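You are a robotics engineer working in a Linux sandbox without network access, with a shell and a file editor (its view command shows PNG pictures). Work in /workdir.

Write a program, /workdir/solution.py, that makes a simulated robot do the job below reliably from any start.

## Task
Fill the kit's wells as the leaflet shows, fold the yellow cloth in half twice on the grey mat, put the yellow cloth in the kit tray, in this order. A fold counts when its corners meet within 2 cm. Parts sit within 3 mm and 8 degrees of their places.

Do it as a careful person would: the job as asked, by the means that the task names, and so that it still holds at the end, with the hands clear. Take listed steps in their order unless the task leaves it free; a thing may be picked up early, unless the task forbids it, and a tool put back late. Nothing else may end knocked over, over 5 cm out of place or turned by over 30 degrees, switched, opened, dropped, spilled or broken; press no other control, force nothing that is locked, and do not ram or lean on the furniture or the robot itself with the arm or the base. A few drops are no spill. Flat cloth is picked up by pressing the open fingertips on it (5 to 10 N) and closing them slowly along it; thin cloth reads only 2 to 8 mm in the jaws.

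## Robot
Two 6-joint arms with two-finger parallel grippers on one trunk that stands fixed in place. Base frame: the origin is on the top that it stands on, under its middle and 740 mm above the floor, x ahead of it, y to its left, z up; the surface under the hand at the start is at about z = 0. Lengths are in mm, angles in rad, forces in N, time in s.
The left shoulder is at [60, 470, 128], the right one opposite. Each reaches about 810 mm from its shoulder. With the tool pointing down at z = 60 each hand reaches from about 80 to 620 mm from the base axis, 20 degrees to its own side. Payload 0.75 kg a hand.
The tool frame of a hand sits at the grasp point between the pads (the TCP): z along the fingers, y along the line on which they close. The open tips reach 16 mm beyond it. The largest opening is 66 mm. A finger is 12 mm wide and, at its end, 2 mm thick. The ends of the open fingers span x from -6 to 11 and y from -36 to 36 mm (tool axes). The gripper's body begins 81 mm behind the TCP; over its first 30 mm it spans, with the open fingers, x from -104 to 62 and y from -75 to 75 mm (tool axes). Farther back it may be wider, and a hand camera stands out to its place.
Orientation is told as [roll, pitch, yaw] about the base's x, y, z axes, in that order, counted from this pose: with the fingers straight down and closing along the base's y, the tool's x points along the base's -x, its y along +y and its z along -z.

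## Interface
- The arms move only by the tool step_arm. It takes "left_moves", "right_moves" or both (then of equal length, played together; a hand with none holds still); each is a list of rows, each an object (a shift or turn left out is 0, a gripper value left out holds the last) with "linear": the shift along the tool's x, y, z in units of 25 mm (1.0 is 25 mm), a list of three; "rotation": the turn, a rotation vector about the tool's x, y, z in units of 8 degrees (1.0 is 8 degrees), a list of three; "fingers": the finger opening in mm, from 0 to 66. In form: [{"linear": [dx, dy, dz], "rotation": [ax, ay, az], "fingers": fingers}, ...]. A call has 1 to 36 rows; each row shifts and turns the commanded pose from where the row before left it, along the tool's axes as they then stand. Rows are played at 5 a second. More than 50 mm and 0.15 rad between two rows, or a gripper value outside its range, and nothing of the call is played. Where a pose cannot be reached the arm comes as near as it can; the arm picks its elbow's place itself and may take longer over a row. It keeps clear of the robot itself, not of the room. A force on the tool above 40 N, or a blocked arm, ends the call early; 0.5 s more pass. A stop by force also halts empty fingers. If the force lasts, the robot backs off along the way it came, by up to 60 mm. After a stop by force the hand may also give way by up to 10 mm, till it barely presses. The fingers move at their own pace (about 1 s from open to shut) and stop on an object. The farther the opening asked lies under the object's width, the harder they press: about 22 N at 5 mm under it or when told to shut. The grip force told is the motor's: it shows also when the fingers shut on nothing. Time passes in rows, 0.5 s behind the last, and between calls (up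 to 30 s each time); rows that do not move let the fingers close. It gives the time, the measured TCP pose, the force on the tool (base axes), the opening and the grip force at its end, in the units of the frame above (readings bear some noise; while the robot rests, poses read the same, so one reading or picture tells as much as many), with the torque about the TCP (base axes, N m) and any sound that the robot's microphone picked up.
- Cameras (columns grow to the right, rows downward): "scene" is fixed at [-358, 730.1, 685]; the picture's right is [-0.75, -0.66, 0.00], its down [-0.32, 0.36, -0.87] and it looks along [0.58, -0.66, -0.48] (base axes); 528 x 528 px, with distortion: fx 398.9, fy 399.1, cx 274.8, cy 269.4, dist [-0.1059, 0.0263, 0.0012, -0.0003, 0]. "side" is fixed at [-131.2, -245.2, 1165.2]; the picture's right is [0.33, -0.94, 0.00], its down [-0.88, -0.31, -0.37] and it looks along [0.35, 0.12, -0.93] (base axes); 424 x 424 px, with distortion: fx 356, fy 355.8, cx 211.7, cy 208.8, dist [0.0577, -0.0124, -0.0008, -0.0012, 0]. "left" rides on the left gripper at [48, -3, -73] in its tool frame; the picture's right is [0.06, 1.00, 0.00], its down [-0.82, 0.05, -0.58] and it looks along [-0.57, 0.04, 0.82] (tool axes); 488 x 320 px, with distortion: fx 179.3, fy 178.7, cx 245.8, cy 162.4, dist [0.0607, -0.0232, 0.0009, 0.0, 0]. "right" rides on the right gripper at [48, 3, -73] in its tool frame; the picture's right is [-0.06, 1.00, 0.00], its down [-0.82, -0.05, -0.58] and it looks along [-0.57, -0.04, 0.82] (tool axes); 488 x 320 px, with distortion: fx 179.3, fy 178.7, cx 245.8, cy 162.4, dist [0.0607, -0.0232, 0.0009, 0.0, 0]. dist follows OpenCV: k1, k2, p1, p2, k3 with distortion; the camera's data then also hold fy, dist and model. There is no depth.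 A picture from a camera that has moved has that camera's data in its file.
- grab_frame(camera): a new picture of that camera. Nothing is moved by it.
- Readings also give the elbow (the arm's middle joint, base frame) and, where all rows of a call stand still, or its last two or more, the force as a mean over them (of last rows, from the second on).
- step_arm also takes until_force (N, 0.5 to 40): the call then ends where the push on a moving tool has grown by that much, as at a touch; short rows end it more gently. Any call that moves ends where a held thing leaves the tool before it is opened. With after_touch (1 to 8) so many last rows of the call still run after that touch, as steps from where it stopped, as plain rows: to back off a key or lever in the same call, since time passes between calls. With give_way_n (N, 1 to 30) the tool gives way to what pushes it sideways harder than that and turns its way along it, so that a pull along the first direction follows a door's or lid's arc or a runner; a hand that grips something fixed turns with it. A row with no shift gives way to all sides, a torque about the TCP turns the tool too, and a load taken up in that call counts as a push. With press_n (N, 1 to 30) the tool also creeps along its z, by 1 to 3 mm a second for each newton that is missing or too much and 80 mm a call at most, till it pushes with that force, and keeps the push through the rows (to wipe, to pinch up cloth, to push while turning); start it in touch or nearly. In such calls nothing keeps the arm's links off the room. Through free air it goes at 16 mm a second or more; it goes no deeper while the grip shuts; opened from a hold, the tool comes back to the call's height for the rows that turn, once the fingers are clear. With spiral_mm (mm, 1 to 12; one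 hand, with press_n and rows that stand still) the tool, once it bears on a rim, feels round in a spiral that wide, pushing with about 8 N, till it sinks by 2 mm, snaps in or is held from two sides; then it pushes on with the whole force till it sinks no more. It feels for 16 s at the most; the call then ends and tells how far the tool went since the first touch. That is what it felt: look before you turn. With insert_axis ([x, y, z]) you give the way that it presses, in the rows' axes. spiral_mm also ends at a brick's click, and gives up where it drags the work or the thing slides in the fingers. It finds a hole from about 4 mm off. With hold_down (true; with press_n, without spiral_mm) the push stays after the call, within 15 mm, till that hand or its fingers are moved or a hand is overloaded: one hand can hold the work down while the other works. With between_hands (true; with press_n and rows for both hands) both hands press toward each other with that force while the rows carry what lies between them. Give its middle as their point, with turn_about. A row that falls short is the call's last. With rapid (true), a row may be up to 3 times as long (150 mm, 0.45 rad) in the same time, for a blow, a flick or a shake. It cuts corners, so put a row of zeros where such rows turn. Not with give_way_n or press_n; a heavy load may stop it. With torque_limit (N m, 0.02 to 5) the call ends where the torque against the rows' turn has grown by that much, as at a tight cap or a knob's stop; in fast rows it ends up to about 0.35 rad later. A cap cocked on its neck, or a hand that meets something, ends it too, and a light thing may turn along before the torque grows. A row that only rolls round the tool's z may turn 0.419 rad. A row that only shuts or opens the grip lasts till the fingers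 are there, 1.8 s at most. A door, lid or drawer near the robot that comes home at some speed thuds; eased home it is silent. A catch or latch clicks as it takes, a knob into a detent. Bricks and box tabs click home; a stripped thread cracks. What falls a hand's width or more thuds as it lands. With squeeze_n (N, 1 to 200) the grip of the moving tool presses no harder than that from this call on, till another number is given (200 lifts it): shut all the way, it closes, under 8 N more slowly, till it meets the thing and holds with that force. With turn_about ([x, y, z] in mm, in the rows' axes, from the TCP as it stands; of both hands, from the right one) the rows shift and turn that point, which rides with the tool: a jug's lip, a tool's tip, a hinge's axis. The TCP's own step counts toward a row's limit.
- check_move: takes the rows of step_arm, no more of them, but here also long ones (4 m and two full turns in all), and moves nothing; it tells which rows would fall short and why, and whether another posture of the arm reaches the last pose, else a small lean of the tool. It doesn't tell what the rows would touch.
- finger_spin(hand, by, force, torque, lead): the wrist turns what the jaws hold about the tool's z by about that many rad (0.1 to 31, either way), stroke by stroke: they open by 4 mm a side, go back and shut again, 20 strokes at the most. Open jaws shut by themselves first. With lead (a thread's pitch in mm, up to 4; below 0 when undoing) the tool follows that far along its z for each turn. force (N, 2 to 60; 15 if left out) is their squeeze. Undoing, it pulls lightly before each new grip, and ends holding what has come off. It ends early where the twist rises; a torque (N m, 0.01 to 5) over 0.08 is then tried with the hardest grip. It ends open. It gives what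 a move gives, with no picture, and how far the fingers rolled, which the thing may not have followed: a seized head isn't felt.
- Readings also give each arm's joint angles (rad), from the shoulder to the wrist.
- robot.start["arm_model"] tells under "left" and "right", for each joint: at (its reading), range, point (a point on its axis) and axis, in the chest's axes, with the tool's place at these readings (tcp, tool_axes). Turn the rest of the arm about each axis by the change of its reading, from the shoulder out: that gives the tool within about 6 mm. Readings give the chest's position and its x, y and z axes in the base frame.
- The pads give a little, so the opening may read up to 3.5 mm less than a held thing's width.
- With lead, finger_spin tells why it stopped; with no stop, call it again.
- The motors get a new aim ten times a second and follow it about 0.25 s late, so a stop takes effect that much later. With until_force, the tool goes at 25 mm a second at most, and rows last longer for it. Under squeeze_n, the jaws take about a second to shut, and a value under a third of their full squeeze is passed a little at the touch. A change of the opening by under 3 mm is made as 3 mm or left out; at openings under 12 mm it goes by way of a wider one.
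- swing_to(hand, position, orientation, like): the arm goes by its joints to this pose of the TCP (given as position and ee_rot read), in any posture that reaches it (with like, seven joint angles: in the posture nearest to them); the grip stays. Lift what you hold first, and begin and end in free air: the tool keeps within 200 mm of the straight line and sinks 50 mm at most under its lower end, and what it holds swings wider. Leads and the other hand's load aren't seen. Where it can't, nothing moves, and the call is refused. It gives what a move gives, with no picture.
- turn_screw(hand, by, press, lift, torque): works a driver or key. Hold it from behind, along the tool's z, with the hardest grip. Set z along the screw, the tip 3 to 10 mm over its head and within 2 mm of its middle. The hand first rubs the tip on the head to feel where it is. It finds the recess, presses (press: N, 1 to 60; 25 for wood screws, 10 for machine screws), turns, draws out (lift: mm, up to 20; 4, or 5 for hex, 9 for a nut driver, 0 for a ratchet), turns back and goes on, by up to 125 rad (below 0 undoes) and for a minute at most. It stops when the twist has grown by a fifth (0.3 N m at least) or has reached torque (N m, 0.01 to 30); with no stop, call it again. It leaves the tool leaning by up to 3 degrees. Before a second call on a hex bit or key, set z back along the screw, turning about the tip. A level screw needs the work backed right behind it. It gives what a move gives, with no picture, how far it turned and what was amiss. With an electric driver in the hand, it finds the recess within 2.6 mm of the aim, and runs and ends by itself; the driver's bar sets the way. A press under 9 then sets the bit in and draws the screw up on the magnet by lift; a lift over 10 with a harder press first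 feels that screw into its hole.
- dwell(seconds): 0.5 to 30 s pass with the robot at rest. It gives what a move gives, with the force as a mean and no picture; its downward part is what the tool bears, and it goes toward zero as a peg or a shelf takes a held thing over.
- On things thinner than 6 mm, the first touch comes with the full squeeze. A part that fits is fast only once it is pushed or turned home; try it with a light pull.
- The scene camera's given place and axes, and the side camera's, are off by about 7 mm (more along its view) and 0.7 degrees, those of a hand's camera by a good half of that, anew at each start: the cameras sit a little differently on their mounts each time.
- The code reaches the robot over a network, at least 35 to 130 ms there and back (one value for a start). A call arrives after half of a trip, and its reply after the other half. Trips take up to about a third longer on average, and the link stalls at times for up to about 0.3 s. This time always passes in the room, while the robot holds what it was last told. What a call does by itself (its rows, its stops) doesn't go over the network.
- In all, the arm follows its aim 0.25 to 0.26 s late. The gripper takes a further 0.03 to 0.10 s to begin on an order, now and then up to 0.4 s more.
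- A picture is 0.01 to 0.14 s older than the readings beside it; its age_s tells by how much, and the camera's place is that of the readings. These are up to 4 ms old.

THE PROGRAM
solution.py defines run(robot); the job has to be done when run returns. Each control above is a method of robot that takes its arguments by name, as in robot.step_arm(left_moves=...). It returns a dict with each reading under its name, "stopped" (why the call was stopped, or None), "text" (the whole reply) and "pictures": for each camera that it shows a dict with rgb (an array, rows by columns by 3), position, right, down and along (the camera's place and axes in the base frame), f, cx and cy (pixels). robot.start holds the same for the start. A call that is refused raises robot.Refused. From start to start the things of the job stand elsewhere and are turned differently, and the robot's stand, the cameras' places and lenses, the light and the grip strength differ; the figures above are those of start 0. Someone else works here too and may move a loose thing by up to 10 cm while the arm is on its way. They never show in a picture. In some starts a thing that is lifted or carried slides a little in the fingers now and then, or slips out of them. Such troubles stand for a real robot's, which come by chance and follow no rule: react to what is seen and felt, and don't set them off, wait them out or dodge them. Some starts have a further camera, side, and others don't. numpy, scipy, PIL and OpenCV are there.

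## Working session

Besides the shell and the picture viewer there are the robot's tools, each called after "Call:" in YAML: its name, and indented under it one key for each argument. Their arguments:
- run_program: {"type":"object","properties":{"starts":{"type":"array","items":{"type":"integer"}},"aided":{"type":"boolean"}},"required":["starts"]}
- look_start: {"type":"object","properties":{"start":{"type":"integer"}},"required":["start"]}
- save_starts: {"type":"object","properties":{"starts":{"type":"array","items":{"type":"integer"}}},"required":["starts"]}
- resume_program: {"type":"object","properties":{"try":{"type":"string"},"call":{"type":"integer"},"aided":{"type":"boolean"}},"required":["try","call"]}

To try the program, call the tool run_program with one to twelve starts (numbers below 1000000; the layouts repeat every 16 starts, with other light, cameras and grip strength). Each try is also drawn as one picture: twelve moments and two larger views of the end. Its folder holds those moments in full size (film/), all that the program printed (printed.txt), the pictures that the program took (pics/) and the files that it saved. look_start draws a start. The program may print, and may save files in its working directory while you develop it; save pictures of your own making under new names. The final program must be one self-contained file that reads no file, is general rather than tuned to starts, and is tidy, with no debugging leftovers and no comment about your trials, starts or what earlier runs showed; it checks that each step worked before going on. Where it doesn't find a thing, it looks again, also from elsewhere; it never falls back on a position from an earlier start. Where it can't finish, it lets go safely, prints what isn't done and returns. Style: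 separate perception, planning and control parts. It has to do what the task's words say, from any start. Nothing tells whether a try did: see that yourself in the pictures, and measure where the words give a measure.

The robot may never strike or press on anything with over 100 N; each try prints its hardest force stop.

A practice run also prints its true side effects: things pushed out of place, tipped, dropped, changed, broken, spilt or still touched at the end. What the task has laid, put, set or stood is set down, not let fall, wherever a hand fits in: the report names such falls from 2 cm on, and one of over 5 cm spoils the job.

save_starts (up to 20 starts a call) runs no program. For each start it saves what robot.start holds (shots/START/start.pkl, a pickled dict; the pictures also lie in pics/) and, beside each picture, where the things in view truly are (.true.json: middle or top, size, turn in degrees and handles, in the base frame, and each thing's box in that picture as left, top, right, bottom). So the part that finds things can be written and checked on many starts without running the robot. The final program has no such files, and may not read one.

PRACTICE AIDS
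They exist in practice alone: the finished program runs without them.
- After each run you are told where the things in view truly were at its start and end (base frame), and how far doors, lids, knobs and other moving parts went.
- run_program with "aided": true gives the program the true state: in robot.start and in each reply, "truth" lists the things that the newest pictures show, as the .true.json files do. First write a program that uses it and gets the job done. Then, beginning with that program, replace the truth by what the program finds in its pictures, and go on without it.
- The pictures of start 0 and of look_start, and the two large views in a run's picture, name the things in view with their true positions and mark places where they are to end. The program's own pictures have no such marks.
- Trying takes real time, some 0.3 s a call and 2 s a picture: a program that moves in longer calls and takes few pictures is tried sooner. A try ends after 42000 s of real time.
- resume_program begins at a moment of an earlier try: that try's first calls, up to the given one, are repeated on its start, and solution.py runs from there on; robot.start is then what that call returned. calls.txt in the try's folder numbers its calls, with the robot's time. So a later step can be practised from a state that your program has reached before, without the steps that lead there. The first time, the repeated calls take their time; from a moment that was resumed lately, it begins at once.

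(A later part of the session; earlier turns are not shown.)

```bash
cd /workdir; cat src/35_scene.py src/40_find_parts.py src/80_job.py
```

```text
# ======================================================================================
# Perception: tray, mat and leaflet, and the arms' calibration on them
# ======================================================================================

def outline(half, count):
    """Points round a level rectangle of these half sides, at the height half[2]."""
    run = np.linspace(-0.85, 0.85, count)
    return np.concatenate([grid([-1, 1], run, [1]), grid(run, [-1, 1], [1])]) * half


TRAY_TEMPLATE = [("blue", np.r_[grid(np.linspace(-120, 50, 4), [-112, -60, 60, 112], [15]), grid([-120, 50], [-20, 20], [15])]),
                 ("dark", grid([78, 124], np.linspace(-112, 112, 6), [FOAM_TOP])),
                 ("not blue", outline(TRAY_RIM + [16, 16, -15], 5))]
MAT_TEMPLATE = [("not wood", outline(MAT_HALF - [12, 12, 0], 12)), ("wood", outline(MAT_HALF + [12, 12, 0], 12))]


def leaflet_face(up, across):
    """Points in the plane of the leaflet's front, by share of its height and by y."""
    spots = grid(up, across)
    return np.c_[LEAFLET_HALF[0] * (spots[:, 0] - 1), spots[:, 1], LEAFLET_HEIGHT * spots[:, 0]]


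LEAFLET_TEMPLATE = [("white", np.r_[leaflet_face([0.03, 0.86], np.linspace(-200, 200, 9)),
                                    leaflet_face(np.linspace(0.1, 0.8, 6), [-204, 204])]),
                    ("not white", np.r_[grid([-LEAFLET_HALF[0] - 9], np.linspace(-200, 200, 12), [0]),
                                        leaflet_face(np.linspace(0.03, 0.3, 5), [-222, 222])])]


def tray_edges(eye):
    """The tray's edges that show from a point in its frame: those out of blue, and those out of black."""
    blue, black = [], []
    for axis, run in ((X, 112 * Y), (Y, 116 * X)):
        for outward in (axis, -axis):
            beyond = eye @ outward - TRAY_RIM @ axis
            if abs(beyond - 10) > 30:
                size = TRAY_RIM if beyond < 0 else TRAY_FOOT
                middle = (outward + Z) * size
                blue.append(Edge.line(middle - run, middle + run, outward, 32))
    for corner, other, inward in (((1, -1), (1, 1), -X), ((1, 1), (0.6, 1), -Y), ((1, -1), (0.6, -1), Y)):
        start, end = (np.r_[ends * TRAY_INSIDE, FOAM_TOP] for ends in (np.array(corner), np.array(other)))
        if (eye - start) @ inward < 0:
            start, end = at_height(start, TRAY_RIM[2]), at_height(end, TRAY_RIM[2])
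        blue.append(Edge.line(start + 10 * unit(end - start), end - 4 * unit(end - start), inward, int(norm(end - start) / 6)))
    middle = np.array([FOAM_FRONT, 0, FOAM_TOP if eye[0] > FOAM_FRONT else TRAY_FLOOR])
    blue.append(Edge.line(middle - 116 * Y, middle + 116 * Y, X, 36))
    angles = np.linspace(0, 2 * np.pi, 20, endpoint=False)
    for part in PARTS:
        centre = np.array([WELLS_X, part.well_y, FOAM_TOP])
        rim = centre + part.well_radius * heading(angles)
        on_floor = rim + (rim - eye) * (FOAM_TOP - TRAY_FLOOR) / (eye[2] - FOAM_TOP)
        beyond = norm((on_floor - centre)[:, :2]) - part.well_radius
        blue.append(Edge.circle(centre, part.well_radius, angles[beyond < -2.5]))
        black.append(Edge.circle(centre, part.well_radius, angles[beyond > 3.5]))
    return Edge.joined(blue), Edge.joined(black)


def sight_tray(view, camera, reach):
    blue, black = tray_edges(camera.p)
    return Sighting.joined([sight(view, camera, blue, view.rgb[..., 2] - view.rgb[..., 0], reach, 12),
                            sight(view, camera, black, -view.rgb.mean(2), min(reach, 3), 6)])


def sight_mat(view, camera, reach):
    edges = [Edge.line(outward * MAT_HALF - 0.95 * run * MAT_HALF, outward * MAT_HALF + 0.95 * run * MAT_HALF, outward, 40)
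             for outward, run in ((X, Y), (-X, Y), (Y, X), (-Y, X))]
    return sight(view, camera, Edge.joined(edges), view.rgb[..., 2] - view.rgb[..., 0], reach, 14)


def finger_edges(gap):
    edges = []
    for side in (1, -1):
        near, far, back, outer, flank = np.array([[9.1, 0, 16], [-0.9, 0, 16], [-15.1, 3.3, -30], [9.1, 1.5, 16], [14.8, 10.8, -10]]) * [1, side, 1] + side * gap / 2 * Y
        for start, end, outward, count in ((near, far, Z, 6), (far, back, -X, 12), (outer, flank, X + side * Y, 12)):
            edges.append(Edge.line(start + 0.15 * (end - start), end - 0.15 * (end - start), outward, count))
    return Edge.joined(edges)


def sight_fingers(views, mount):
    """The open fingers' outline in the median of a hand's views, where all else is blurred away."""
    view, grey = views[0], np.median([v.rgb.mean(2) for v in views], 0)
    edge = finger_edges(view.gap)
    shifts = grid(*[range(-12, 13)] * 3)
    inside, outside = (view.lookup(np.minimum(grey, 110), view.project(edge.points + sign * 1.5 * edge.outward - shifts[:, None], mount))[0]
                       for sign in (-1, 1))
    twist, spread = np.r_[shifts[(outside - inside).sum(1).argmax()], 0, 0, 0], Arm.ERROR_SPREAD[13:]
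    for reach in (5, 2.5):
        found = sight(view, mount.nudged(twist), edge, -grey, reach, 12, use_hidden=True)
        twist = robust_fit(lambda x: found.misses(view, mount.nudged(x)), twist, 0, spread, reach / 10)
    return found, twist


@dataclass
class Scene:
    """What is known of the things on the table."""
    tray: Pose = None
    mat: Pose = None
    leaflet: Pose = None
    parts: dict = field(default_factory=dict)
    seated: list = field(default_factory=list)

    def set_tray(self, tray):
        """Gives the tray a new pose; the parts in its wells go with it."""
        for part in self.seated:
            self.parts[part] = tray * self.tray.inverse() * self.parts[part]
        self.tray = tray

    def floor_at(self, point):
        return TRAY_FLOOR * (abs(self.tray.inverse()(point)[:2]) < TRAY_INSIDE).all()


def turned_onto_mat(view, mat):
    """The view's pose, turned by up to some degrees so that the mat lies where the view shows it."""
    turns = grid(*[np.arange(-7, 7.1, 1) * DEG] * 3)
    matrices = Rotation.from_rotvec(turns).as_matrix()
    scores = likeness(view, MAT_TEMPLATE, lambda points: (mat(points) - view.pose.p) @ matrices + view.pose.p)
    scores = scores - 0.1 * (norm(turns) / DEG) ** 2
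    return view.pose.nudged(np.r_[0, 0, 0, turns[scores > scores.max() - 1].mean(0)])


def adjust(arms, views, fingers, landmarks, reaches):
    """Fits the arms' errors and the poses of landmarks, given as {sighter: pose}, to all views at once.

    Sets the errors and the views' poses; gives the landmarks' poses and how many of their edge points agree in each view.
    """
    count = len(Arm.ERROR_SPREAD) * len(arms)
    spread = np.r_[np.tile(Arm.ERROR_SPREAD, len(arms)), [50, 50, 0.2] * len(landmarks)]
    x = np.r_[np.concatenate([arm.errors for arm in arms.values()]), np.zeros(3 * len(landmarks))]

    def unpack(x):
        errors = dict(zip(arms, x[:count].reshape(len(arms), -1)))
        cameras = [arms[v.hand].true_pose(v.joints, errors[v.hand]) * arms[v.hand].true_mount(errors[v.hand]) for v in views]
        return errors, cameras, [on_table(pose)(move) for pose, move in zip(landmarks.values(), x[count:].reshape(-1, 3))]

    def misses(x):
        errors, cameras, poses = unpack(x)
        result = [np.concatenate([seen.misses(view, pose.inverse() * camera) for seen, pose in zip(found, poses)])
                  for found, view, camera in zip(sightings, views, cameras)]
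        return result + [2 * seen.misses(view, arms[view.hand].true_mount(errors[view.hand])) for view, seen in fingers]

    poses = list(landmarks.values())
    for reach in reaches:
        sightings = [[sighter(view, pose.inverse() * view.pose, reach) for sighter, pose in zip(landmarks, poses)] for view in views]
        x = robust_fit(lambda x: np.concatenate(misses(x)), x, 0, spread, reach / 6, rounds=3)
        errors, _, poses = unpack(x)
        set_errors(arms, views, errors)
    return poses, np.array([(abs(found) < 0.7).sum() for found in misses(x)[:len(views)]])


def set_errors(arms, views, errors):
    """Gives the arms these errors, and their views the poses that follow."""
    for hand, arm in arms.items():
        arm.errors = errors[hand]
    for view in views:
        view.pose = arms[view.hand].true_pose(view.joints) * arms[view.hand].true_mount()
        view.hide_fingers(arms[view.hand].true_mount())


def calibrate(arms, views):
    """Finds mat, tray and leaflet in the hands' views, and the arms' errors with which all views agree; None if they don't."""
    def fit_mat(mat, errors):
        set_errors(arms, views, errors)
        for view in views:
            view.pose = turned_onto_mat(view, mat)
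        (mat,), agreeing = adjust(arms, views, fingers, {sight_mat: mat}, (12, 8, 4))
        return agreeing.sum(), mat, {hand: arm.errors for hand, arm in arms.items()}

    fingers, first_errors = [], {}
    for hand, arm in arms.items():
        own = [view for view in views if view.hand == hand]
        seen, twist = sight_fingers(own, arm.mount)
        fingers.append((own[0], seen))
        first_errors[hand] = np.r_[np.zeros(13), twist]
    set_errors(arms, views, first_errors)
    guess = search_table(views, MAT_TEMPLATE, np.arange(120, 420, 15), np.arange(-220, 100, 15), np.arange(-12, 13, 4) * DEG)
    fits = [fit_mat(guess.shifted(shift * X), first_errors) for shift in (0, 50, -50, 100, -100)]
    LOG("mats", [(int(fit[0]), round(fit[1].p[0])) for fit in fits])
    for _, mat, errors in sorted(fits, key=lambda fit: -fit[0]):
        for _ in range(2):
            _, mat, errors = fit_mat(mat, errors)
        (mat, tray), agreeing = adjust(arms, views, fingers, {sight_mat: mat, sight_tray: find_tray(views)}, (8, 5, 2.5))
        LOG("agreeing", agreeing.sum())
        if all(agreeing[[view.hand == hand for view in views]].sum() > 650 for hand in arms):
            return Scene(tray, mat, find_leaflet(views))
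    return None


def find_leaflet(views):
    return search_table(views, LEAFLET_TEMPLATE, np.arange(380, 640, 12), np.arange(-320, 240, 16), np.arange(-15, 16, 5) * DEG)


def find_tray(views):
    return search_table(views, TRAY_TEMPLATE, np.arange(0, 420, 24), np.arange(-420, 330, 24), np.arange(-180, 180, 12) * DEG, tries=6)


def fit_tray(views, tray, spread=3):
    """The tray's pose as close views show it, or None if it isn't about where it was."""
    pose, agreeing = track(views, sight_tray, on_table(tray), spread * np.array([1, 1, 1 / 300]), (6, 3, 2))
    LOG("tray fit", agreeing, pose.p - tray.p)
    return pose if agreeing >= 15 * len(views) ** 2 else None


# ======================================================================================
# Perception: the kit's parts
# ======================================================================================

def part_edges(part, eye):
    """The outline and the rims of a part that show from a point in its frame."""
    heights, radii = np.r_[0, part.heights, part.height], np.r_[0, part.radii, 0]
    colours = ["foot"] + [ring[2] for ring in part.profile[1:]] + ["top"]
    normals = unit(np.c_[np.diff(heights), -np.diff(radii)])
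    facing, distance, edges = bearing(eye), max(norm(eye[:2]), 1e-6), []
    needed = radii[:-1] * normals[:, 0] + (heights[:-1] - eye[2]) * normals[:, 1]
    angles = (np.arange(24) + 0.5) * np.pi / 12
    in_front = distance * normals[:, :1] * np.cos(angles) > needed[:, None]
    for band in range(1, len(normals)):
        z, radius, (out, up) = heights[band], radii[band], normals[band]
        marked = radius > 8 and colours[band - 1] != colours[band]
        ring = Edge.circle(z * Z, radius, facing + angles[(in_front[band - 1] != in_front[band]) | (marked & in_front[band])])
        middle = normals[band - 1] + normals[band]
        edges.append(Edge(ring.points, ring.along, middle[0] * ring.outward + middle[1] * Z))
        length = heights[band + 1] - z
        if length > 7 and abs(needed[band]) < distance * out:
            for side in heading(facing + np.array([1, -1]) * np.arccos(needed[band] / (distance * out))):
                foot, head = radius * side + z * Z, radii[band + 1] * side + heights[band + 1] * Z
                edges.append(Edge.line(foot + 2 * unit(head - foot), head - 2 * unit(head - foot), out * side + up * Z, int(1 + length / 5)))
    edge = Edge.joined(edges)
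    shown = part.is_clear(edge.points, eye, np.arange(1.0, 110, 2), -0.3)
    return Edge(edge.points[shown], edge.along[shown], edge.outward[shown])


def part_sighter(part):
    return lambda view, camera, reach: sight(view, camera, part_edges(part, camera.p), view.rgb, reach, 14)


def part_template(part, eye):
    """The coloured spots of a part that show from a point in its frame, and spots just beside them."""
    heights = np.arange(3, part.height - 2, 4)
    top = np.r_[[part.height * Z], part.rings([part.height], 8, -0.4 * part.radii[-1])]
    template = []
    for colour in sorted({ring[2] for ring in part.profile} & set(COLOURS)):
        own = [z for z in heights if part.colour_at(z) == colour]
        on = np.r_[part.rings(own), top[:len(top) * (part.colour_at(part.height) == colour)]]
        beside = np.r_[part.rings(own[::2], 16, 4), part.rings([max(own) + 2], 16, 4)]
        template += [(colour, on[part.is_clear(on, eye, np.arange(4.0, 110, 3), 1.2)]),
                     ("not " + colour, beside[part.is_clear(beside, eye, np.arange(-110.0, 110, 3), 2)])]
    return template


def part_likeness(views, part, poses):
    """For each of some poses close together, how well the views agree with it; about 1 for each view that does."""
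    origins, turns = np.array([pose.p for pose in poses]), np.array([pose.R.T for pose in poses])
    total = 0
    for view in views:
        template = [entry for entry in part_template(part, poses[len(poses) // 2].inverse()(view.pose.p)) if len(entry[1])]
        for colour, points in template:
            weight = 1 if colour.endswith(part.mark) else 0.3
            total = total + weight * (0.35 if colour.startswith("not") else 0.65) / len(points) * likeness(
                view, [(colour, points)], lambda points: points @ turns + origins[:, None])
    return total


def shows_colours(views, part, pose, above=0.0):
    """The share of the part's coloured spots in sight above a height that have their colour, and the count of those in sight."""
    agree = []
    for view in views:
        for colour, points in part_template(part, pose.inverse()(view.pose.p))[::2]:
            values, seen = view.lookup(view.colour(colour), view.project(pose(points)))
            agree.extend(values[seen & (pose(points)[:, 2] > above)] > 0)
    return np.sum(agree) / max(len(agree), 1), len(agree)


def is_seen_at(views, part, seat):
    """Whether the views show the part standing out of its well."""
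    share, count = shows_colours(views, part, seat, FOAM_TOP)
    LOG("seen", part.name, round(share, 2), count)
    return count >= 5 and share > 0.5


def fit_part(views, part, place, spread, axes):
    """The pose place(x) of a part by its edges, from x = 0 or from where on a grid its colours fit; None if not there."""
    options = grid(*axes)
    scores = part_likeness(views, part, [place(x) for x in options]) - 0.01 * norm(options / spread)
    fits = []
    for start, weight in ((0, 1.15), (options[scores.argmax()], 1)):
        pose, agreeing = track(views, part_sighter(part), lambda x: place(start + x), spread, (5, 3, 2))
        share, count = shows_colours(views, part, pose)
        if agreeing >= 15 and count >= 5 and share > 0.55:
            fits.append((weight * agreeing * share, pose))
    return max(fits, key=lambda fit: fit[0])[1] if fits else None


def fit_resting_part(views, part, pose, reach=12):
    shifts = np.arange(-reach, reach + 1, 2.0)
    return fit_part(views, part, on_table(pose), [6, 6, 0.01], (shifts, shifts, [0]))


def fit_held_part(view, part, tool, hold):
    """The pose of a part in the tool frame; it may have slid in the fingers or swung about them."""
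    def place(x):
        return tool * Pose(PAD).nudged(np.r_[x, 0]) * Pose(-PAD) * hold

    view = copy.copy(view)
    view.hide_fingers(tool.inverse() * view.pose, 2, PAD[0])
    pose = fit_part([view], part, place, [1.5, 1, 2, 0.02, 0.05],
                    (np.arange(-6, 7, 2), [-1.5, 0, 1.5], np.arange(-6, 19, 3), [0], np.arange(-18, 19, 3) * DEG))
    return pose and tool.inverse() * pose


def without_parts(view, scene):
    """Marks the parts as hiding what lies behind them in a view, and gives the view."""
    for part, pose in scene.parts.items():
        view.hide(pose(part.rings(part.heights)))
    return view


def search_part(views, part, scene):
    """Looks for a standing part all over the table and in the tray's bay; None if it isn't found."""
    heights = [z for z in np.arange(part.height - 1, 8, -6) if part.colour_at(z) == part.mark][:5]
    template = [(part.mark, np.r_[np.outer(heights, Z), part.rings(heights[:1], 4, -0.5 * part.radius_at(heights[0]))]),
                ("not " + part.mark, part.rings(heights[-1:], 6, 16))]
    places = grid(np.arange(20, 640, 6), np.arange(-620, 400, 6), [0])
    places = places[room_for(scene, places[:, None] + 6 * Z, without=PARTS) > 5]
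    scores = likeness_on_table(views, template, places)
    for _ in range(4):
        best = places[scores.argmax()]
        guess = Pose(at_height(best, scene.floor_at(best)))
        near = sorted((view for view in views if shows_colours([view], part, guess)[1] >= 5), key=lambda view: norm(view.pose.p - guess.p))
        pose = near and fit_resting_part(near[:5], part, guess, reach=8)
        if pose:
            return pose
        scores[norm(places - best) < 30] = -np.inf
    return None


# ======================================================================================
# The job: getting to know the table
# ======================================================================================

# Poses from which the hands look the table over, high above all on it: x, y, z, yaw and pitch in degrees.
SURVEY = [{"left": (270, 300, 300, -30, 10), "right": (230, -270, 300, 0, 15)},
          {"left": (340, 330, 240, 10, 20), "right": (330, -400, 250, -10, 20)},
          {"left": (290, 260, 190, -50, -10), "right": (330, -330, 200, 55, 10)},
          {"left": (240, 230, 260, -90, 5), "right": (230, -290, 165, 90, 5)},
          {"left": (250, 240, 170, -150, 10), "right": (250, -170, 165, 115, 15)},
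          {"left": (290, 200, 190, -115, -15), "right": (270, -100, 230, 60, 10)},
          {"left": (280, 70, 170, -95, -10), "right": (230, -230, 165, 30, 15)},
          {"left": (170, 70, 200, -60, -5), "right": (190, -300, 190, -15, -15)}]


def look_over(driver, rise):
    """Takes both hands through the survey's poses, raised by rise; gives their views and sets their cameras' mounts by them."""
    for name, arm in driver.arms.items():
        arm.errors = np.zeros_like(arm.errors)
        driver.synchronise(name)
    driver.move({name: Pose(at_height(hand.pose.p - 30 * X, max(hand.pose.p[2], 280)), hand.pose.R) for name, hand in driver.hands.items()},
                gaps=dict.fromkeys(driver.hands, FULL_GAP))
    views, mounts = [], {name: [] for name in driver.hands}
    for stop in SURVEY:
        driver.move({name: tool_pose(spot[:3] + rise * Z, spot[3] * DEG, spot[4] * DEG) for name, spot in stop.items()}, rest=1)
        for name in stop:
            views.append(driver.look(name))
            mounts[name].append(driver.hands[name].read.inverse() * views[-1].read_pose)
    for name, arm in driver.arms.items():
        arm.mount = Pose(np.mean([m.p for m in mounts[name]], 0), Rotation.from_matrix([m.R for m in mounts[name]]).mean().as_matrix())
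    for view in views:
        arm = driver.arms[view.hand]
        view.joints = arm.read_joints(view.read_pose * arm.mount.inverse())
    return views


def survey(driver):
    """Finds the things on the table and calibrates the arms on them; gives the scene and a rough outline of the cloth."""
    for rise in (0, 25, 50):
        views = look_over(driver, rise)
        scene = calibrate(driver.arms, views)
        if scene:
            found = {part: search_part(views, part, scene) for part in PARTS}
            LOG("parts", [pose and pose.p for pose in found.values()])
            scene.parts = {part: pose for part, pose in found.items() if pose}
            return scene, Outline(views, scene, scene.mat.p, 500, 4)
    raise Unfinished("the mat and the tray can't be made out")
```

```bash
cd /workdir; cat src/50_paths.py src/82_kit.py
```

```text
# ======================================================================================
# Planning: paths
# ======================================================================================

def between(arm, start, end):
    """A function that gives the poses on the straight way from start (0) to end (1), and the turn on it.

    The tool spins about its own axis the way round that the wrist allows.
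    """
    swing = np.cross(start.R[:, 2], end.R[:, 2])
    swing = unit(swing) * np.arctan2(norm(swing), start.R[:, 2] @ end.R[:, 2])
    spin = rotation_vector((rotation(swing) @ start.R).T @ end.R)[2]
    first, last = arm.joints(start), arm.joints(end)
    allowed = (last[5] - first[5]) - (last[0] - first[0])
    spin += 2 * np.pi * np.round((allowed - spin) / (2 * np.pi))

    def pose(share):
        return Pose(start.p + share * (end.p - start.p), rotation(share * swing) @ start.R @ rotation(share * spin * Z))
    return pose, np.hypot(norm(swing), spin)


def nearest_on_path(poses, point):
    """The pose on the lines through these poses that lies nearest to a point."""
    options = []
    for start, end in zip(poses, poses[1:]):
        line = end.p - start.p
        share = np.clip((point - start.p) @ line / max(line @ line, 1e-9), 0, 1)
        options.append(Pose(start.p + share * line, start.R @ rotation(share * rotation_vector(start.R.T @ end.R))))
    return min(options, key=lambda pose: norm(pose.p - point))


def joint_paths(arms, routes, speed):
    """Joint angles for each row of routes that are passed together, leg by leg, easing in and out."""
    count = max(len(route) for route in routes.values())
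    routes = {name: route + route[-1:] * (count - len(route)) for name, route in routes.items()}
    legs, rows = [], []
    for index in range(count - 1):
        ways = {name: between(arms[name], *route[index:index + 2]) for name, route in routes.items()}
        length = max(norm(route[index + 1].p - route[index].p) for route in routes.values())
        legs.append({name: way[0] for name, way in ways.items()})
        rows.append(max(length / min(speed / 5, 42), max(way[1] for way in ways.values()) / 0.12, 1e-6))
    ends = np.r_[0, np.cumsum(rows)]
    pace = np.ones(int(np.ceil(ends[-1])) + (ends[-1] > 1))
    pace[[0, -1]] = 0.5
    paths = {name: [] for name in routes}
    for time in np.cumsum(pace) / pace.sum() * ends[-1]:
        index = min(np.searchsorted(ends, time) - 1, count - 2)
        for name, path in paths.items():
            path.append(arms[name].joints(legs[index][name]((time - ends[index]) / rows[index])))
    return paths


# ======================================================================================
# Planning: keeping clear of things
# ======================================================================================

# The robot's own mast and arm feet: x, y, radius and height.
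ROBOT_FOOTPRINTS = [(0, 0, 51, 42), (0, 0, 45, 120), (-18, 0, 38, 600), (60, 470, 108, 18), (60, -470, 108, 18),
                    (60, 470, 80, 200), (60, -470, 80, 200)]


def round_things(scene, points, margin, without):
    """Upright cylinders, as x, y, radius and height, that make up the robot and the parts within a margin of the points."""
    discs = list(ROBOT_FOOTPRINTS)
    for part, pose in scene.parts.items():
        if part not in without:
            lean = norm(pose.R[:2, 2])
            for z in np.linspace(part.height, 0, 9):
                radius = max(part.radius_at(z - 8 * (z > 8)), 5)
                discs.append((*pose(z * Z)[:2], radius, pose(z * Z)[2] + lean * radius))
    discs = np.array(discs, float)
    outside = np.maximum(points.min(0)[:2] - discs[:, :2], discs[:, :2] - points.max(0)[:2]).max(1)
    return discs[(outside < discs[:, 2] + margin) & (points[:, 2].min() < discs[:, 3] + margin)]


def needed_lift(scene, points, margin, without=()):
    """How far each set of points has to rise to keep a margin from all on the table."""
    flat = points.reshape(-1, 3)
    top = np.full(len(flat), -float(margin))
    if scene.tray not in without:
        on_tray = (abs(scene.tray.inverse()(flat)[:, :2]) < TRAY_RIM[:2] + margin).all(1)
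        top[on_tray] = TRAY_RIM[2]
    x, y, _ = abs(scene.leaflet.inverse()(flat)).T - (margin + 4)
    top = np.maximum(top, np.where((y < LEAFLET_HALF[1]) & (x < LEAFLET_HALF[0]), LEAFLET_HEIGHT * (1 - np.maximum(x, 0) / LEAFLET_HALF[0]), -margin))
    for x, y, radius, height in round_things(scene, flat, margin, without):
        near = (flat[:, 0] - x) ** 2 + (flat[:, 1] - y) ** 2 < (radius + margin) ** 2
        top[near] = np.maximum(top[near], height)
    return np.maximum(top + margin - flat[:, 2], 0).reshape(points.shape[:-1]).max(-1)


def room_for(scene, points, without=(), most=16.0):
    """The margin, from 0 to most, that each set of points keeps from all on the table; 0 too if it dips into the table."""
    flat = points.reshape(-1, 3)
    z = flat[:, 2]
    room = np.where(z < 0, 0, most)
    if scene.tray not in without:
        x, y, _ = local = scene.tray.inverse()(flat).T
        in_bay = np.min([TRAY_INSIDE[0] + x, FOAM_FRONT - x, TRAY_INSIDE[1] - abs(y)], 0) * (z > TRAY_FLOOR)
        room = np.minimum(room, np.maximum((abs(local.T) - TRAY_RIM).max(1), in_bay))
    x, y, _ = abs(scene.leaflet.inverse()(flat)).T - 4
    slope = LEAFLET_HEIGHT / LEAFLET_HALF[0]
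    room = np.minimum(room, np.max([y - LEAFLET_HALF[1], z - LEAFLET_HEIGHT, (z - LEAFLET_HEIGHT + slope * x) / np.hypot(1, slope)], 0))
    for x, y, radius, height in round_things(scene, flat, most, without):
        room = np.minimum(room, np.maximum(np.hypot(flat[:, 0] - x, flat[:, 1] - y) - radius, z - height))
    return np.maximum(room, 0).reshape(points.shape[:-1]).min(-1)


def room_beside(other, surfaces, most=16.0):
    """The same for the margin of each of an arm's surfaces from the other arm's, both as they are and as the robot takes them."""
    distances = [cKDTree(other[kind]).query(surfaces[..., kind, :, :], distance_upper_bound=most + 15)[0].min(-1) for kind in (0, 1)]
    return np.clip(np.min(distances, 0) - 14, 0, most)


def route_over(arm, scene, start, end, body, margin, without=(), via=None):
    """Poses from above start to above end, as low as the points of body, in the tool frame, can pass."""
    way, turn = between(arm, start, end)
    shares = np.linspace(0, 1, 3 + int(max(norm(end.p - start.p), 100 * turn) / 15))
    bend = np.zeros(3) if via is None else via
    poses = [way(share).shifted(np.sin(np.pi * share) * bend) for share in shares]
    lifts = needed_lift(scene, np.array([pose(body) for pose in poses]), margin, without)
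    heights = np.array([pose.p[2] for pose in poses]) + lifts
    apart = np.maximum(abs(np.arange(len(poses))[:, None] - np.arange(len(poses))) - 2, 0)
    heights = (heights - 18 * apart).max(1)
    return [Pose(at_height(pose.p, z), pose.R) for pose, z in zip(poses, heights)]


def lowest_route(arm, scene, start, end, body, margin, without=()):
    """Of the straight route and some bent ones within reach, the one that stays lowest."""
    aside = unit(np.cross(end.p - start.p, Z))
    routes = [route_over(arm, scene, start, end, body, margin, without, bend * aside) for bend in (0, 25, -25, 50, -50, 85, -85)]

    def cost(route):
        points = np.array([pose.p for pose in route])
        beyond_reach = min(arm.margin(arm.joints(pose)) for pose in route) < 0
        return 1e3 * beyond_reach + points[:, 2].max() + points[:, 2].mean() + 0.1 * norm(np.diff(points, axis=0)).sum()
    return min(routes, key=cost)


def swing_rows(arm, postures):
    """Joint angles for each row of a swing that takes the joints evenly from each posture to the next."""
    rows = []
    for start, end in zip(postures, postures[1:]):
        poses = [arm.read_pose(q) for q in np.linspace(start, end, 13)]
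        steps = [first.inverse() * second for first, second in zip(poses, poses[1:])]
        count = 12 * max(max(norm(step.p) / 42, norm(rotation_vector(step.R)) / 0.12) for step in steps)
        rows += list(np.linspace(start, end, int(count) + 2)[1:])
    return rows


def free_swing(arm, scene, start, end, body, other):
    """The rows of a swing from one posture to another, by way of higher and drawn-back poses if room needs that."""
    def retreat(q, rise, back, ahead):
        pose = arm.true_pose(q)
        return arm.within_reach(arm.joints(pose.shifted(rise * Z + ahead * X + back * unit((arm.shoulder - pose.p) * [1, 1, 0]))))

    def room(rows):
        surfaces = np.array([arm.surfaces(q, body) for q in rows])
        return np.min([room_for(scene, surfaces[:, 0]), room_beside(other, surfaces), surfaces[:, 0, :, 2].min(1) - 30], 0).min()

    enough, best = min(room([start, end]), 14) - 1, (-np.inf, None)
    for first, last in sorted(itertools.product([(0, 0, 0), (70, 0, 0), (70, 90, 0), (160, 0, 0), (160, 160, 0), (60, 40, 120)], repeat=2), key=np.sum):
        rows = swing_rows(arm, [start] + [retreat(q, *way) for q, way in ((start, first), (end, last)) if any(way)] + [end])
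        best = max(best, (room(rows), rows), key=lambda option: option[0])
        if best[0] >= enough:
            break
    if best[0] < min(enough, 3):
        raise Hindered("there is no clear way for a hand")
    return best[1]


# ======================================================================================
# Planning: grasps
# ======================================================================================

YAWS = np.arange(-180, 180, 15) * DEG


def open_gap(part):
    return min(2 * part.radius_at(part.grip_height) + 20, FULL_GAP)


def release_gap(part):
    return max(2 * part.radius_at(part.grip_height), 2 * part.radii[-1]) + 9


def merits(arm, scene, poses, gap, without):
    """How good each tool pose is, by its room and by the arm's ease there and above it; very low if impossible."""
    room = room_for(scene, np.array([pose(hand_points(gap)) for pose in poses]), without)
    joints = np.array([arm.joints(pose) for pose in poses])
    ease = np.array([min(arm.margin(q), arm.margin(arm.joints(pose.shifted(70 * Z)))) for q, pose in zip(joints, poses)])
    return room + 12 * np.minimum(ease, 0.35) - 1e3 * ((room < 2) | (ease < 0.03)), joints


def plan_transfer(arm, scene, part):
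    """The best tool pose to grasp a standing part with, and the part's pose in its well that goes with it."""
    standing, best = scene.parts[part], (-500, None, None)
    for pitch in np.array([0, -12, 12, -25, -38, -50]) * DEG:
        grasps = [tool_pose(standing(part.grip_height * Z), yaw, pitch) * Pose(-PAD) for yaw in YAWS]
        seats = [scene.tray * part.well * placed(0, 0, yaw) for yaw in YAWS]
        hold = tool_pose(part.grip_height * Z, 0, pitch) * Pose(-PAD)
        picking, from_joints = merits(arm, scene, grasps, open_gap(part), [part])
        placing, to_joints = merits(arm, scene, [seat * hold for seat in seats], release_gap(part), [part, scene.tray])
        merit = picking[:, None] + placing - 2 * abs(from_joints[:, 5:] - to_joints[:, 5]) - 10 * abs(pitch) - 0.5 * abs(to_joints[:, 5])
        pick, place = np.unravel_index(merit.argmax(), merit.shape)
        if merit[pick, place] > best[0]:
            best = merit[pick, place], grasps[pick], seats[place]
    if best[1] is None:
        raise Unfinished(f"the hand can't get at the {part.name}")
    return best[1:]


# Spots from which views take in all the table that the right hand works on.
SEARCH_SPOTS = np.array([(380, -380, 0), (320, -60, 0), (150, -220, 0), (260, 120, 0), (330, -540, 0), (520, -330, 0)], float)


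def lookouts(arm, spot):
    """Two tool poses from which the hand's camera sees a spot of the table from different sides."""
    outward, chosen = bearing(spot - arm.shoulder), []
    for turn in (-35 * DEG, 35 * DEG):
        options = [tool_pose(at_height(spot - back * heading(outward + turn * share), 215), outward + turn * share, pitch * DEG)
                   for back, pitch, share in ((30, 5, 1), (-40, 18, 1), (-110, 32, 1), (90, -10, 1), (160, -25, 0.6), (260, -35, 0.3))]
        chosen += [pose for pose in options if arm.margin(arm.joints(pose)) > 0.08 and norm((pose.p - arm.shoulder)[:2]) > 200][:1]
    return chosen


# ======================================================================================
# The job: filling the wells
# ======================================================================================

class Kit(Worker):
    """Puts the parts into their wells with the right hand."""

    def __init__(self, driver, scene):
        super().__init__(driver, scene, "right")

    def fill(self):
        self.driver.move({"left": PARKS["left"]})
        for part in PARTS:
            if part not in self.scene.parts:
                self.find(part, [])
        for part in PARTS:
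            self.put_in(part)
        self.travel(PARKS["right"], FULL_GAP)

    def put_in(self, part):
        for _ in range(7):
            grasp, seat = plan_transfer(self.hand.arm, self.scene, part)
            hold = self.pick(part, grasp)
            if hold:
                origin, grasp = self.scene.parts[part], self.hand.goal
                try:
                    self.insert(part, hold, self.scene.tray.inverse() * seat)
                    self.scene.seated.append(part)
                    return
                except Hindered as reason:
                    LOG("HINDERED", part.name, reason, self.hand.gap)
                    if self.hand.holds:
                        self.put_back(part, grasp)
                        self.scene.parts[part] = origin
            self.find(part, [at_height(self.scene.parts.pop(part).p, 0)])
        raise Unfinished(f"the {part.name} doesn't go into its well")

    def find(self, part, likely):
        """Looks for a part at the likely spots, then all over the table."""
        self.load = np.zeros((0, 3))
        self.move(Pose(at_height(self.hand.goal.p, max(self.hand.goal.p[2], 140)), self.hand.goal.R), speed=120)
        views = []
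        for spots in filter(len, (likely, SEARCH_SPOTS[:2], SEARCH_SPOTS[2:])):
            views += self.look_round(spots, FULL_GAP)
            pose = search_part(views, part, self.scene)
            LOG("again", part.name, pose and pose.p)
            if pose:
                self.scene.parts[part] = pose
                return self.check_tray()
        raise Unfinished(f"the {part.name} isn't found standing anywhere")

    def check_tray(self):
        """Looks whether the tray is where it was, and else finds it anew."""
        self.travel(PARKS["right"], FULL_GAP)
        views, known = [self.driver.look("right")], self.scene.tray
        tray = fit_tray([without_parts(views[0], self.scene)], known)
        if tray and norm(tray.p - known.p) < 4:
            return
        self.driver.swing(self.scene, "left", PARKS["left"], FULL_GAP)
        for spots in ([known.p], SEARCH_SPOTS[:3], SEARCH_SPOTS[3:]):
            views += self.look_round(spots, FULL_GAP)
            guess = find_tray(views)
            tray = fit_tray(sorted(views, key=lambda view: norm(view.pose.p - guess.p))[:3], guess, spread=15)
            if tray:
                self.scene.set_tray(tray)
                return self.travel(PARKS["right"], FULL_GAP)
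        raise Unfinished("the tray can't be found")

    def aim_at(self, part, grasp):
        """Looks at the part, and gives the grasp moved to where it stands; None if it is gone."""
        pose = fit_resting_part([self.driver.look("right")], part, self.scene.parts[part])
        if pose is None:
            return None
        shift, self.scene.parts[part] = pose.p - self.scene.parts[part].p, pose
        LOG("aim", part.name, shift)
        return grasp.shifted(shift)

    def pick(self, part, grasp):
        """Grasps a standing part; gives its pose in the tool frame, or None."""
        self.travel(grasp.shifted((part.height - part.grip_height + 20) * Z), open_gap(part))
        grasp = self.aim_at(part, grasp)
        if grasp is None:
            return None
        self.driver.settle({"right": grasp.shifted((self.hand.goal.p[2] - grasp.p[2]) * Z)}, tolerance=2.5)
        if self.move(grasp, speed=70):
            return None
        grasp = self.aim_at(part, grasp)
        if grasp is None:
            return None
        self.driver.settle({"right": grasp}, tolerance=1.1)
        hold = self.hand.pose.inverse() * Pose(self.scene.parts[part].p, rotation(grasp.facing * Z))
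        self.driver.grip({"right": 0})
        LOG("gripped", self.hand.gap, hold(part.grip_height * Z))
        if abs(self.hand.gap + 3 - 2 * part.radius_at(part.grip_height)) > 9:
            self.driver.grip({"right": open_gap(part)})
            return None
        return hold.shifted(-hold(part.grip_height * Z)[1] * Y)

    def put_back(self, part, grasp):
        """Stands the held part where it was taken, feeling for the table since it may have slid in the fingers."""
        slide = (part.height - part.grip_height) * Z
        if norm((self.hand.goal.p - grasp.p)[:2]) > 25:
            self.load = np.r_[self.load, self.load - slide @ grasp.R]
            self.travel(grasp.shifted(slide), without=[part])
        for _ in range(2):
            self.move(grasp, speed=22, until_force=6)
        self.driver.grip({"right": open_gap(part)})

    def insert(self, part, hold, seat):
        """Carries the held part to its seat, given in the tray's frame, and lets go there."""
        scene, hand = self.scene, self.hand
        above = seat.shifted((FOAM_TOP + 13 - TRAY_FLOOR) * Z)
        lookout = above.shifted(-66 * X * (part.mark == "black"))
        self.load = hold(part.rings(np.linspace(0, part.height, 6)))
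        route = lowest_route(hand.arm, scene, hand.goal.shifted(8 * Z), scene.tray * above * hold.inverse(),
                             np.r_[hand_points(hand.gap), self.load], 10, [part])
        stopped = self.move(route[0], speed=60) or self.move(route[1:] + [scene.tray * lookout * hold.inverse()], speed=130)
        for _ in range(8):
            scene.parts[part] = hand.pose * hold
            if stopped not in (None, OUT_OF_REACH) or not hand.holds:
                raise Hindered("the part has slipped or met something")
            hold = self.line_up(part, hold, above)
            self.lower(scene.tray * seat * hold.inverse())
            foot = (scene.tray * seat).inverse()((hand.pose * hold).p)
            LOG("down", foot, hand.force, hand.gap)
            if foot[2] < 11:
                return self.release(part, scene.tray * seat)
            stopped = self.move([scene.tray * pose * hold.inverse() for pose in (above, lookout)], speed=40)
        raise Hindered("the part jams")

    def line_up(self, part, hold, above):
        """Measures the held part and the tray, and sets the part's foot over its well; gives how it is held."""
        view = self.driver.look("right")
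        seen = fit_held_part(view, part, self.hand.pose, hold)
        if seen is None:
            raise Hindered("the part isn't seen in the fingers")
        LOG("held", seen.p - hold.p, rotation_vector(seen.R @ hold.R.T) / DEG, self.hand.gap)
        self.scene.parts[part] = self.hand.pose * seen
        tray = fit_tray([without_parts(view, self.scene)], self.scene.tray)
        if tray is None:
            raise Hindered("the tray isn't where it was")
        self.scene.set_tray(tray)
        goal = tray * above * seen.inverse()
        if norm(goal.p - self.hand.pose.p) > 4:
            self.move(goal, speed=70)
        self.driver.settle({"right": goal}, seen.p, 1.2, 2)
        LOG("lined", self.hand.pose(seen.p) - goal(seen.p))
        return seen

    def lower(self, seated):
        """Lowers the held part into its well, in steps that are each aimed anew till it is at the rim."""
        rim = FOAM_TOP - TRAY_FLOOR
        for height in (rim + 8, rim + 4):
            self.hand.accept()
            self.move(seated.shifted(height * Z), speed=20)
        self.hand.accept()
        self.move([seated.shifted((rim + 1) * Z), seated.shifted(-6 * Z)], speed=22, until_force=5)

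    def release(self, part, seat):
        """Lets go of a part in its well, and looks whether it stands there."""
        self.driver.grip({"right": release_gap(part)})
        self.load = np.zeros((0, 3))
        self.scene.parts[part] = seat
        self.move(self.hand.goal.shifted((part.height - part.grip_height + 22) * Z), speed=100)
        if not (is_seen_at([self.driver.look("right")], part, seat) or is_seen_at(self.look_round([at_height(seat.p, 0)], FULL_GAP), part, seat)):
            raise Hindered("the part isn't seen in its well")
```

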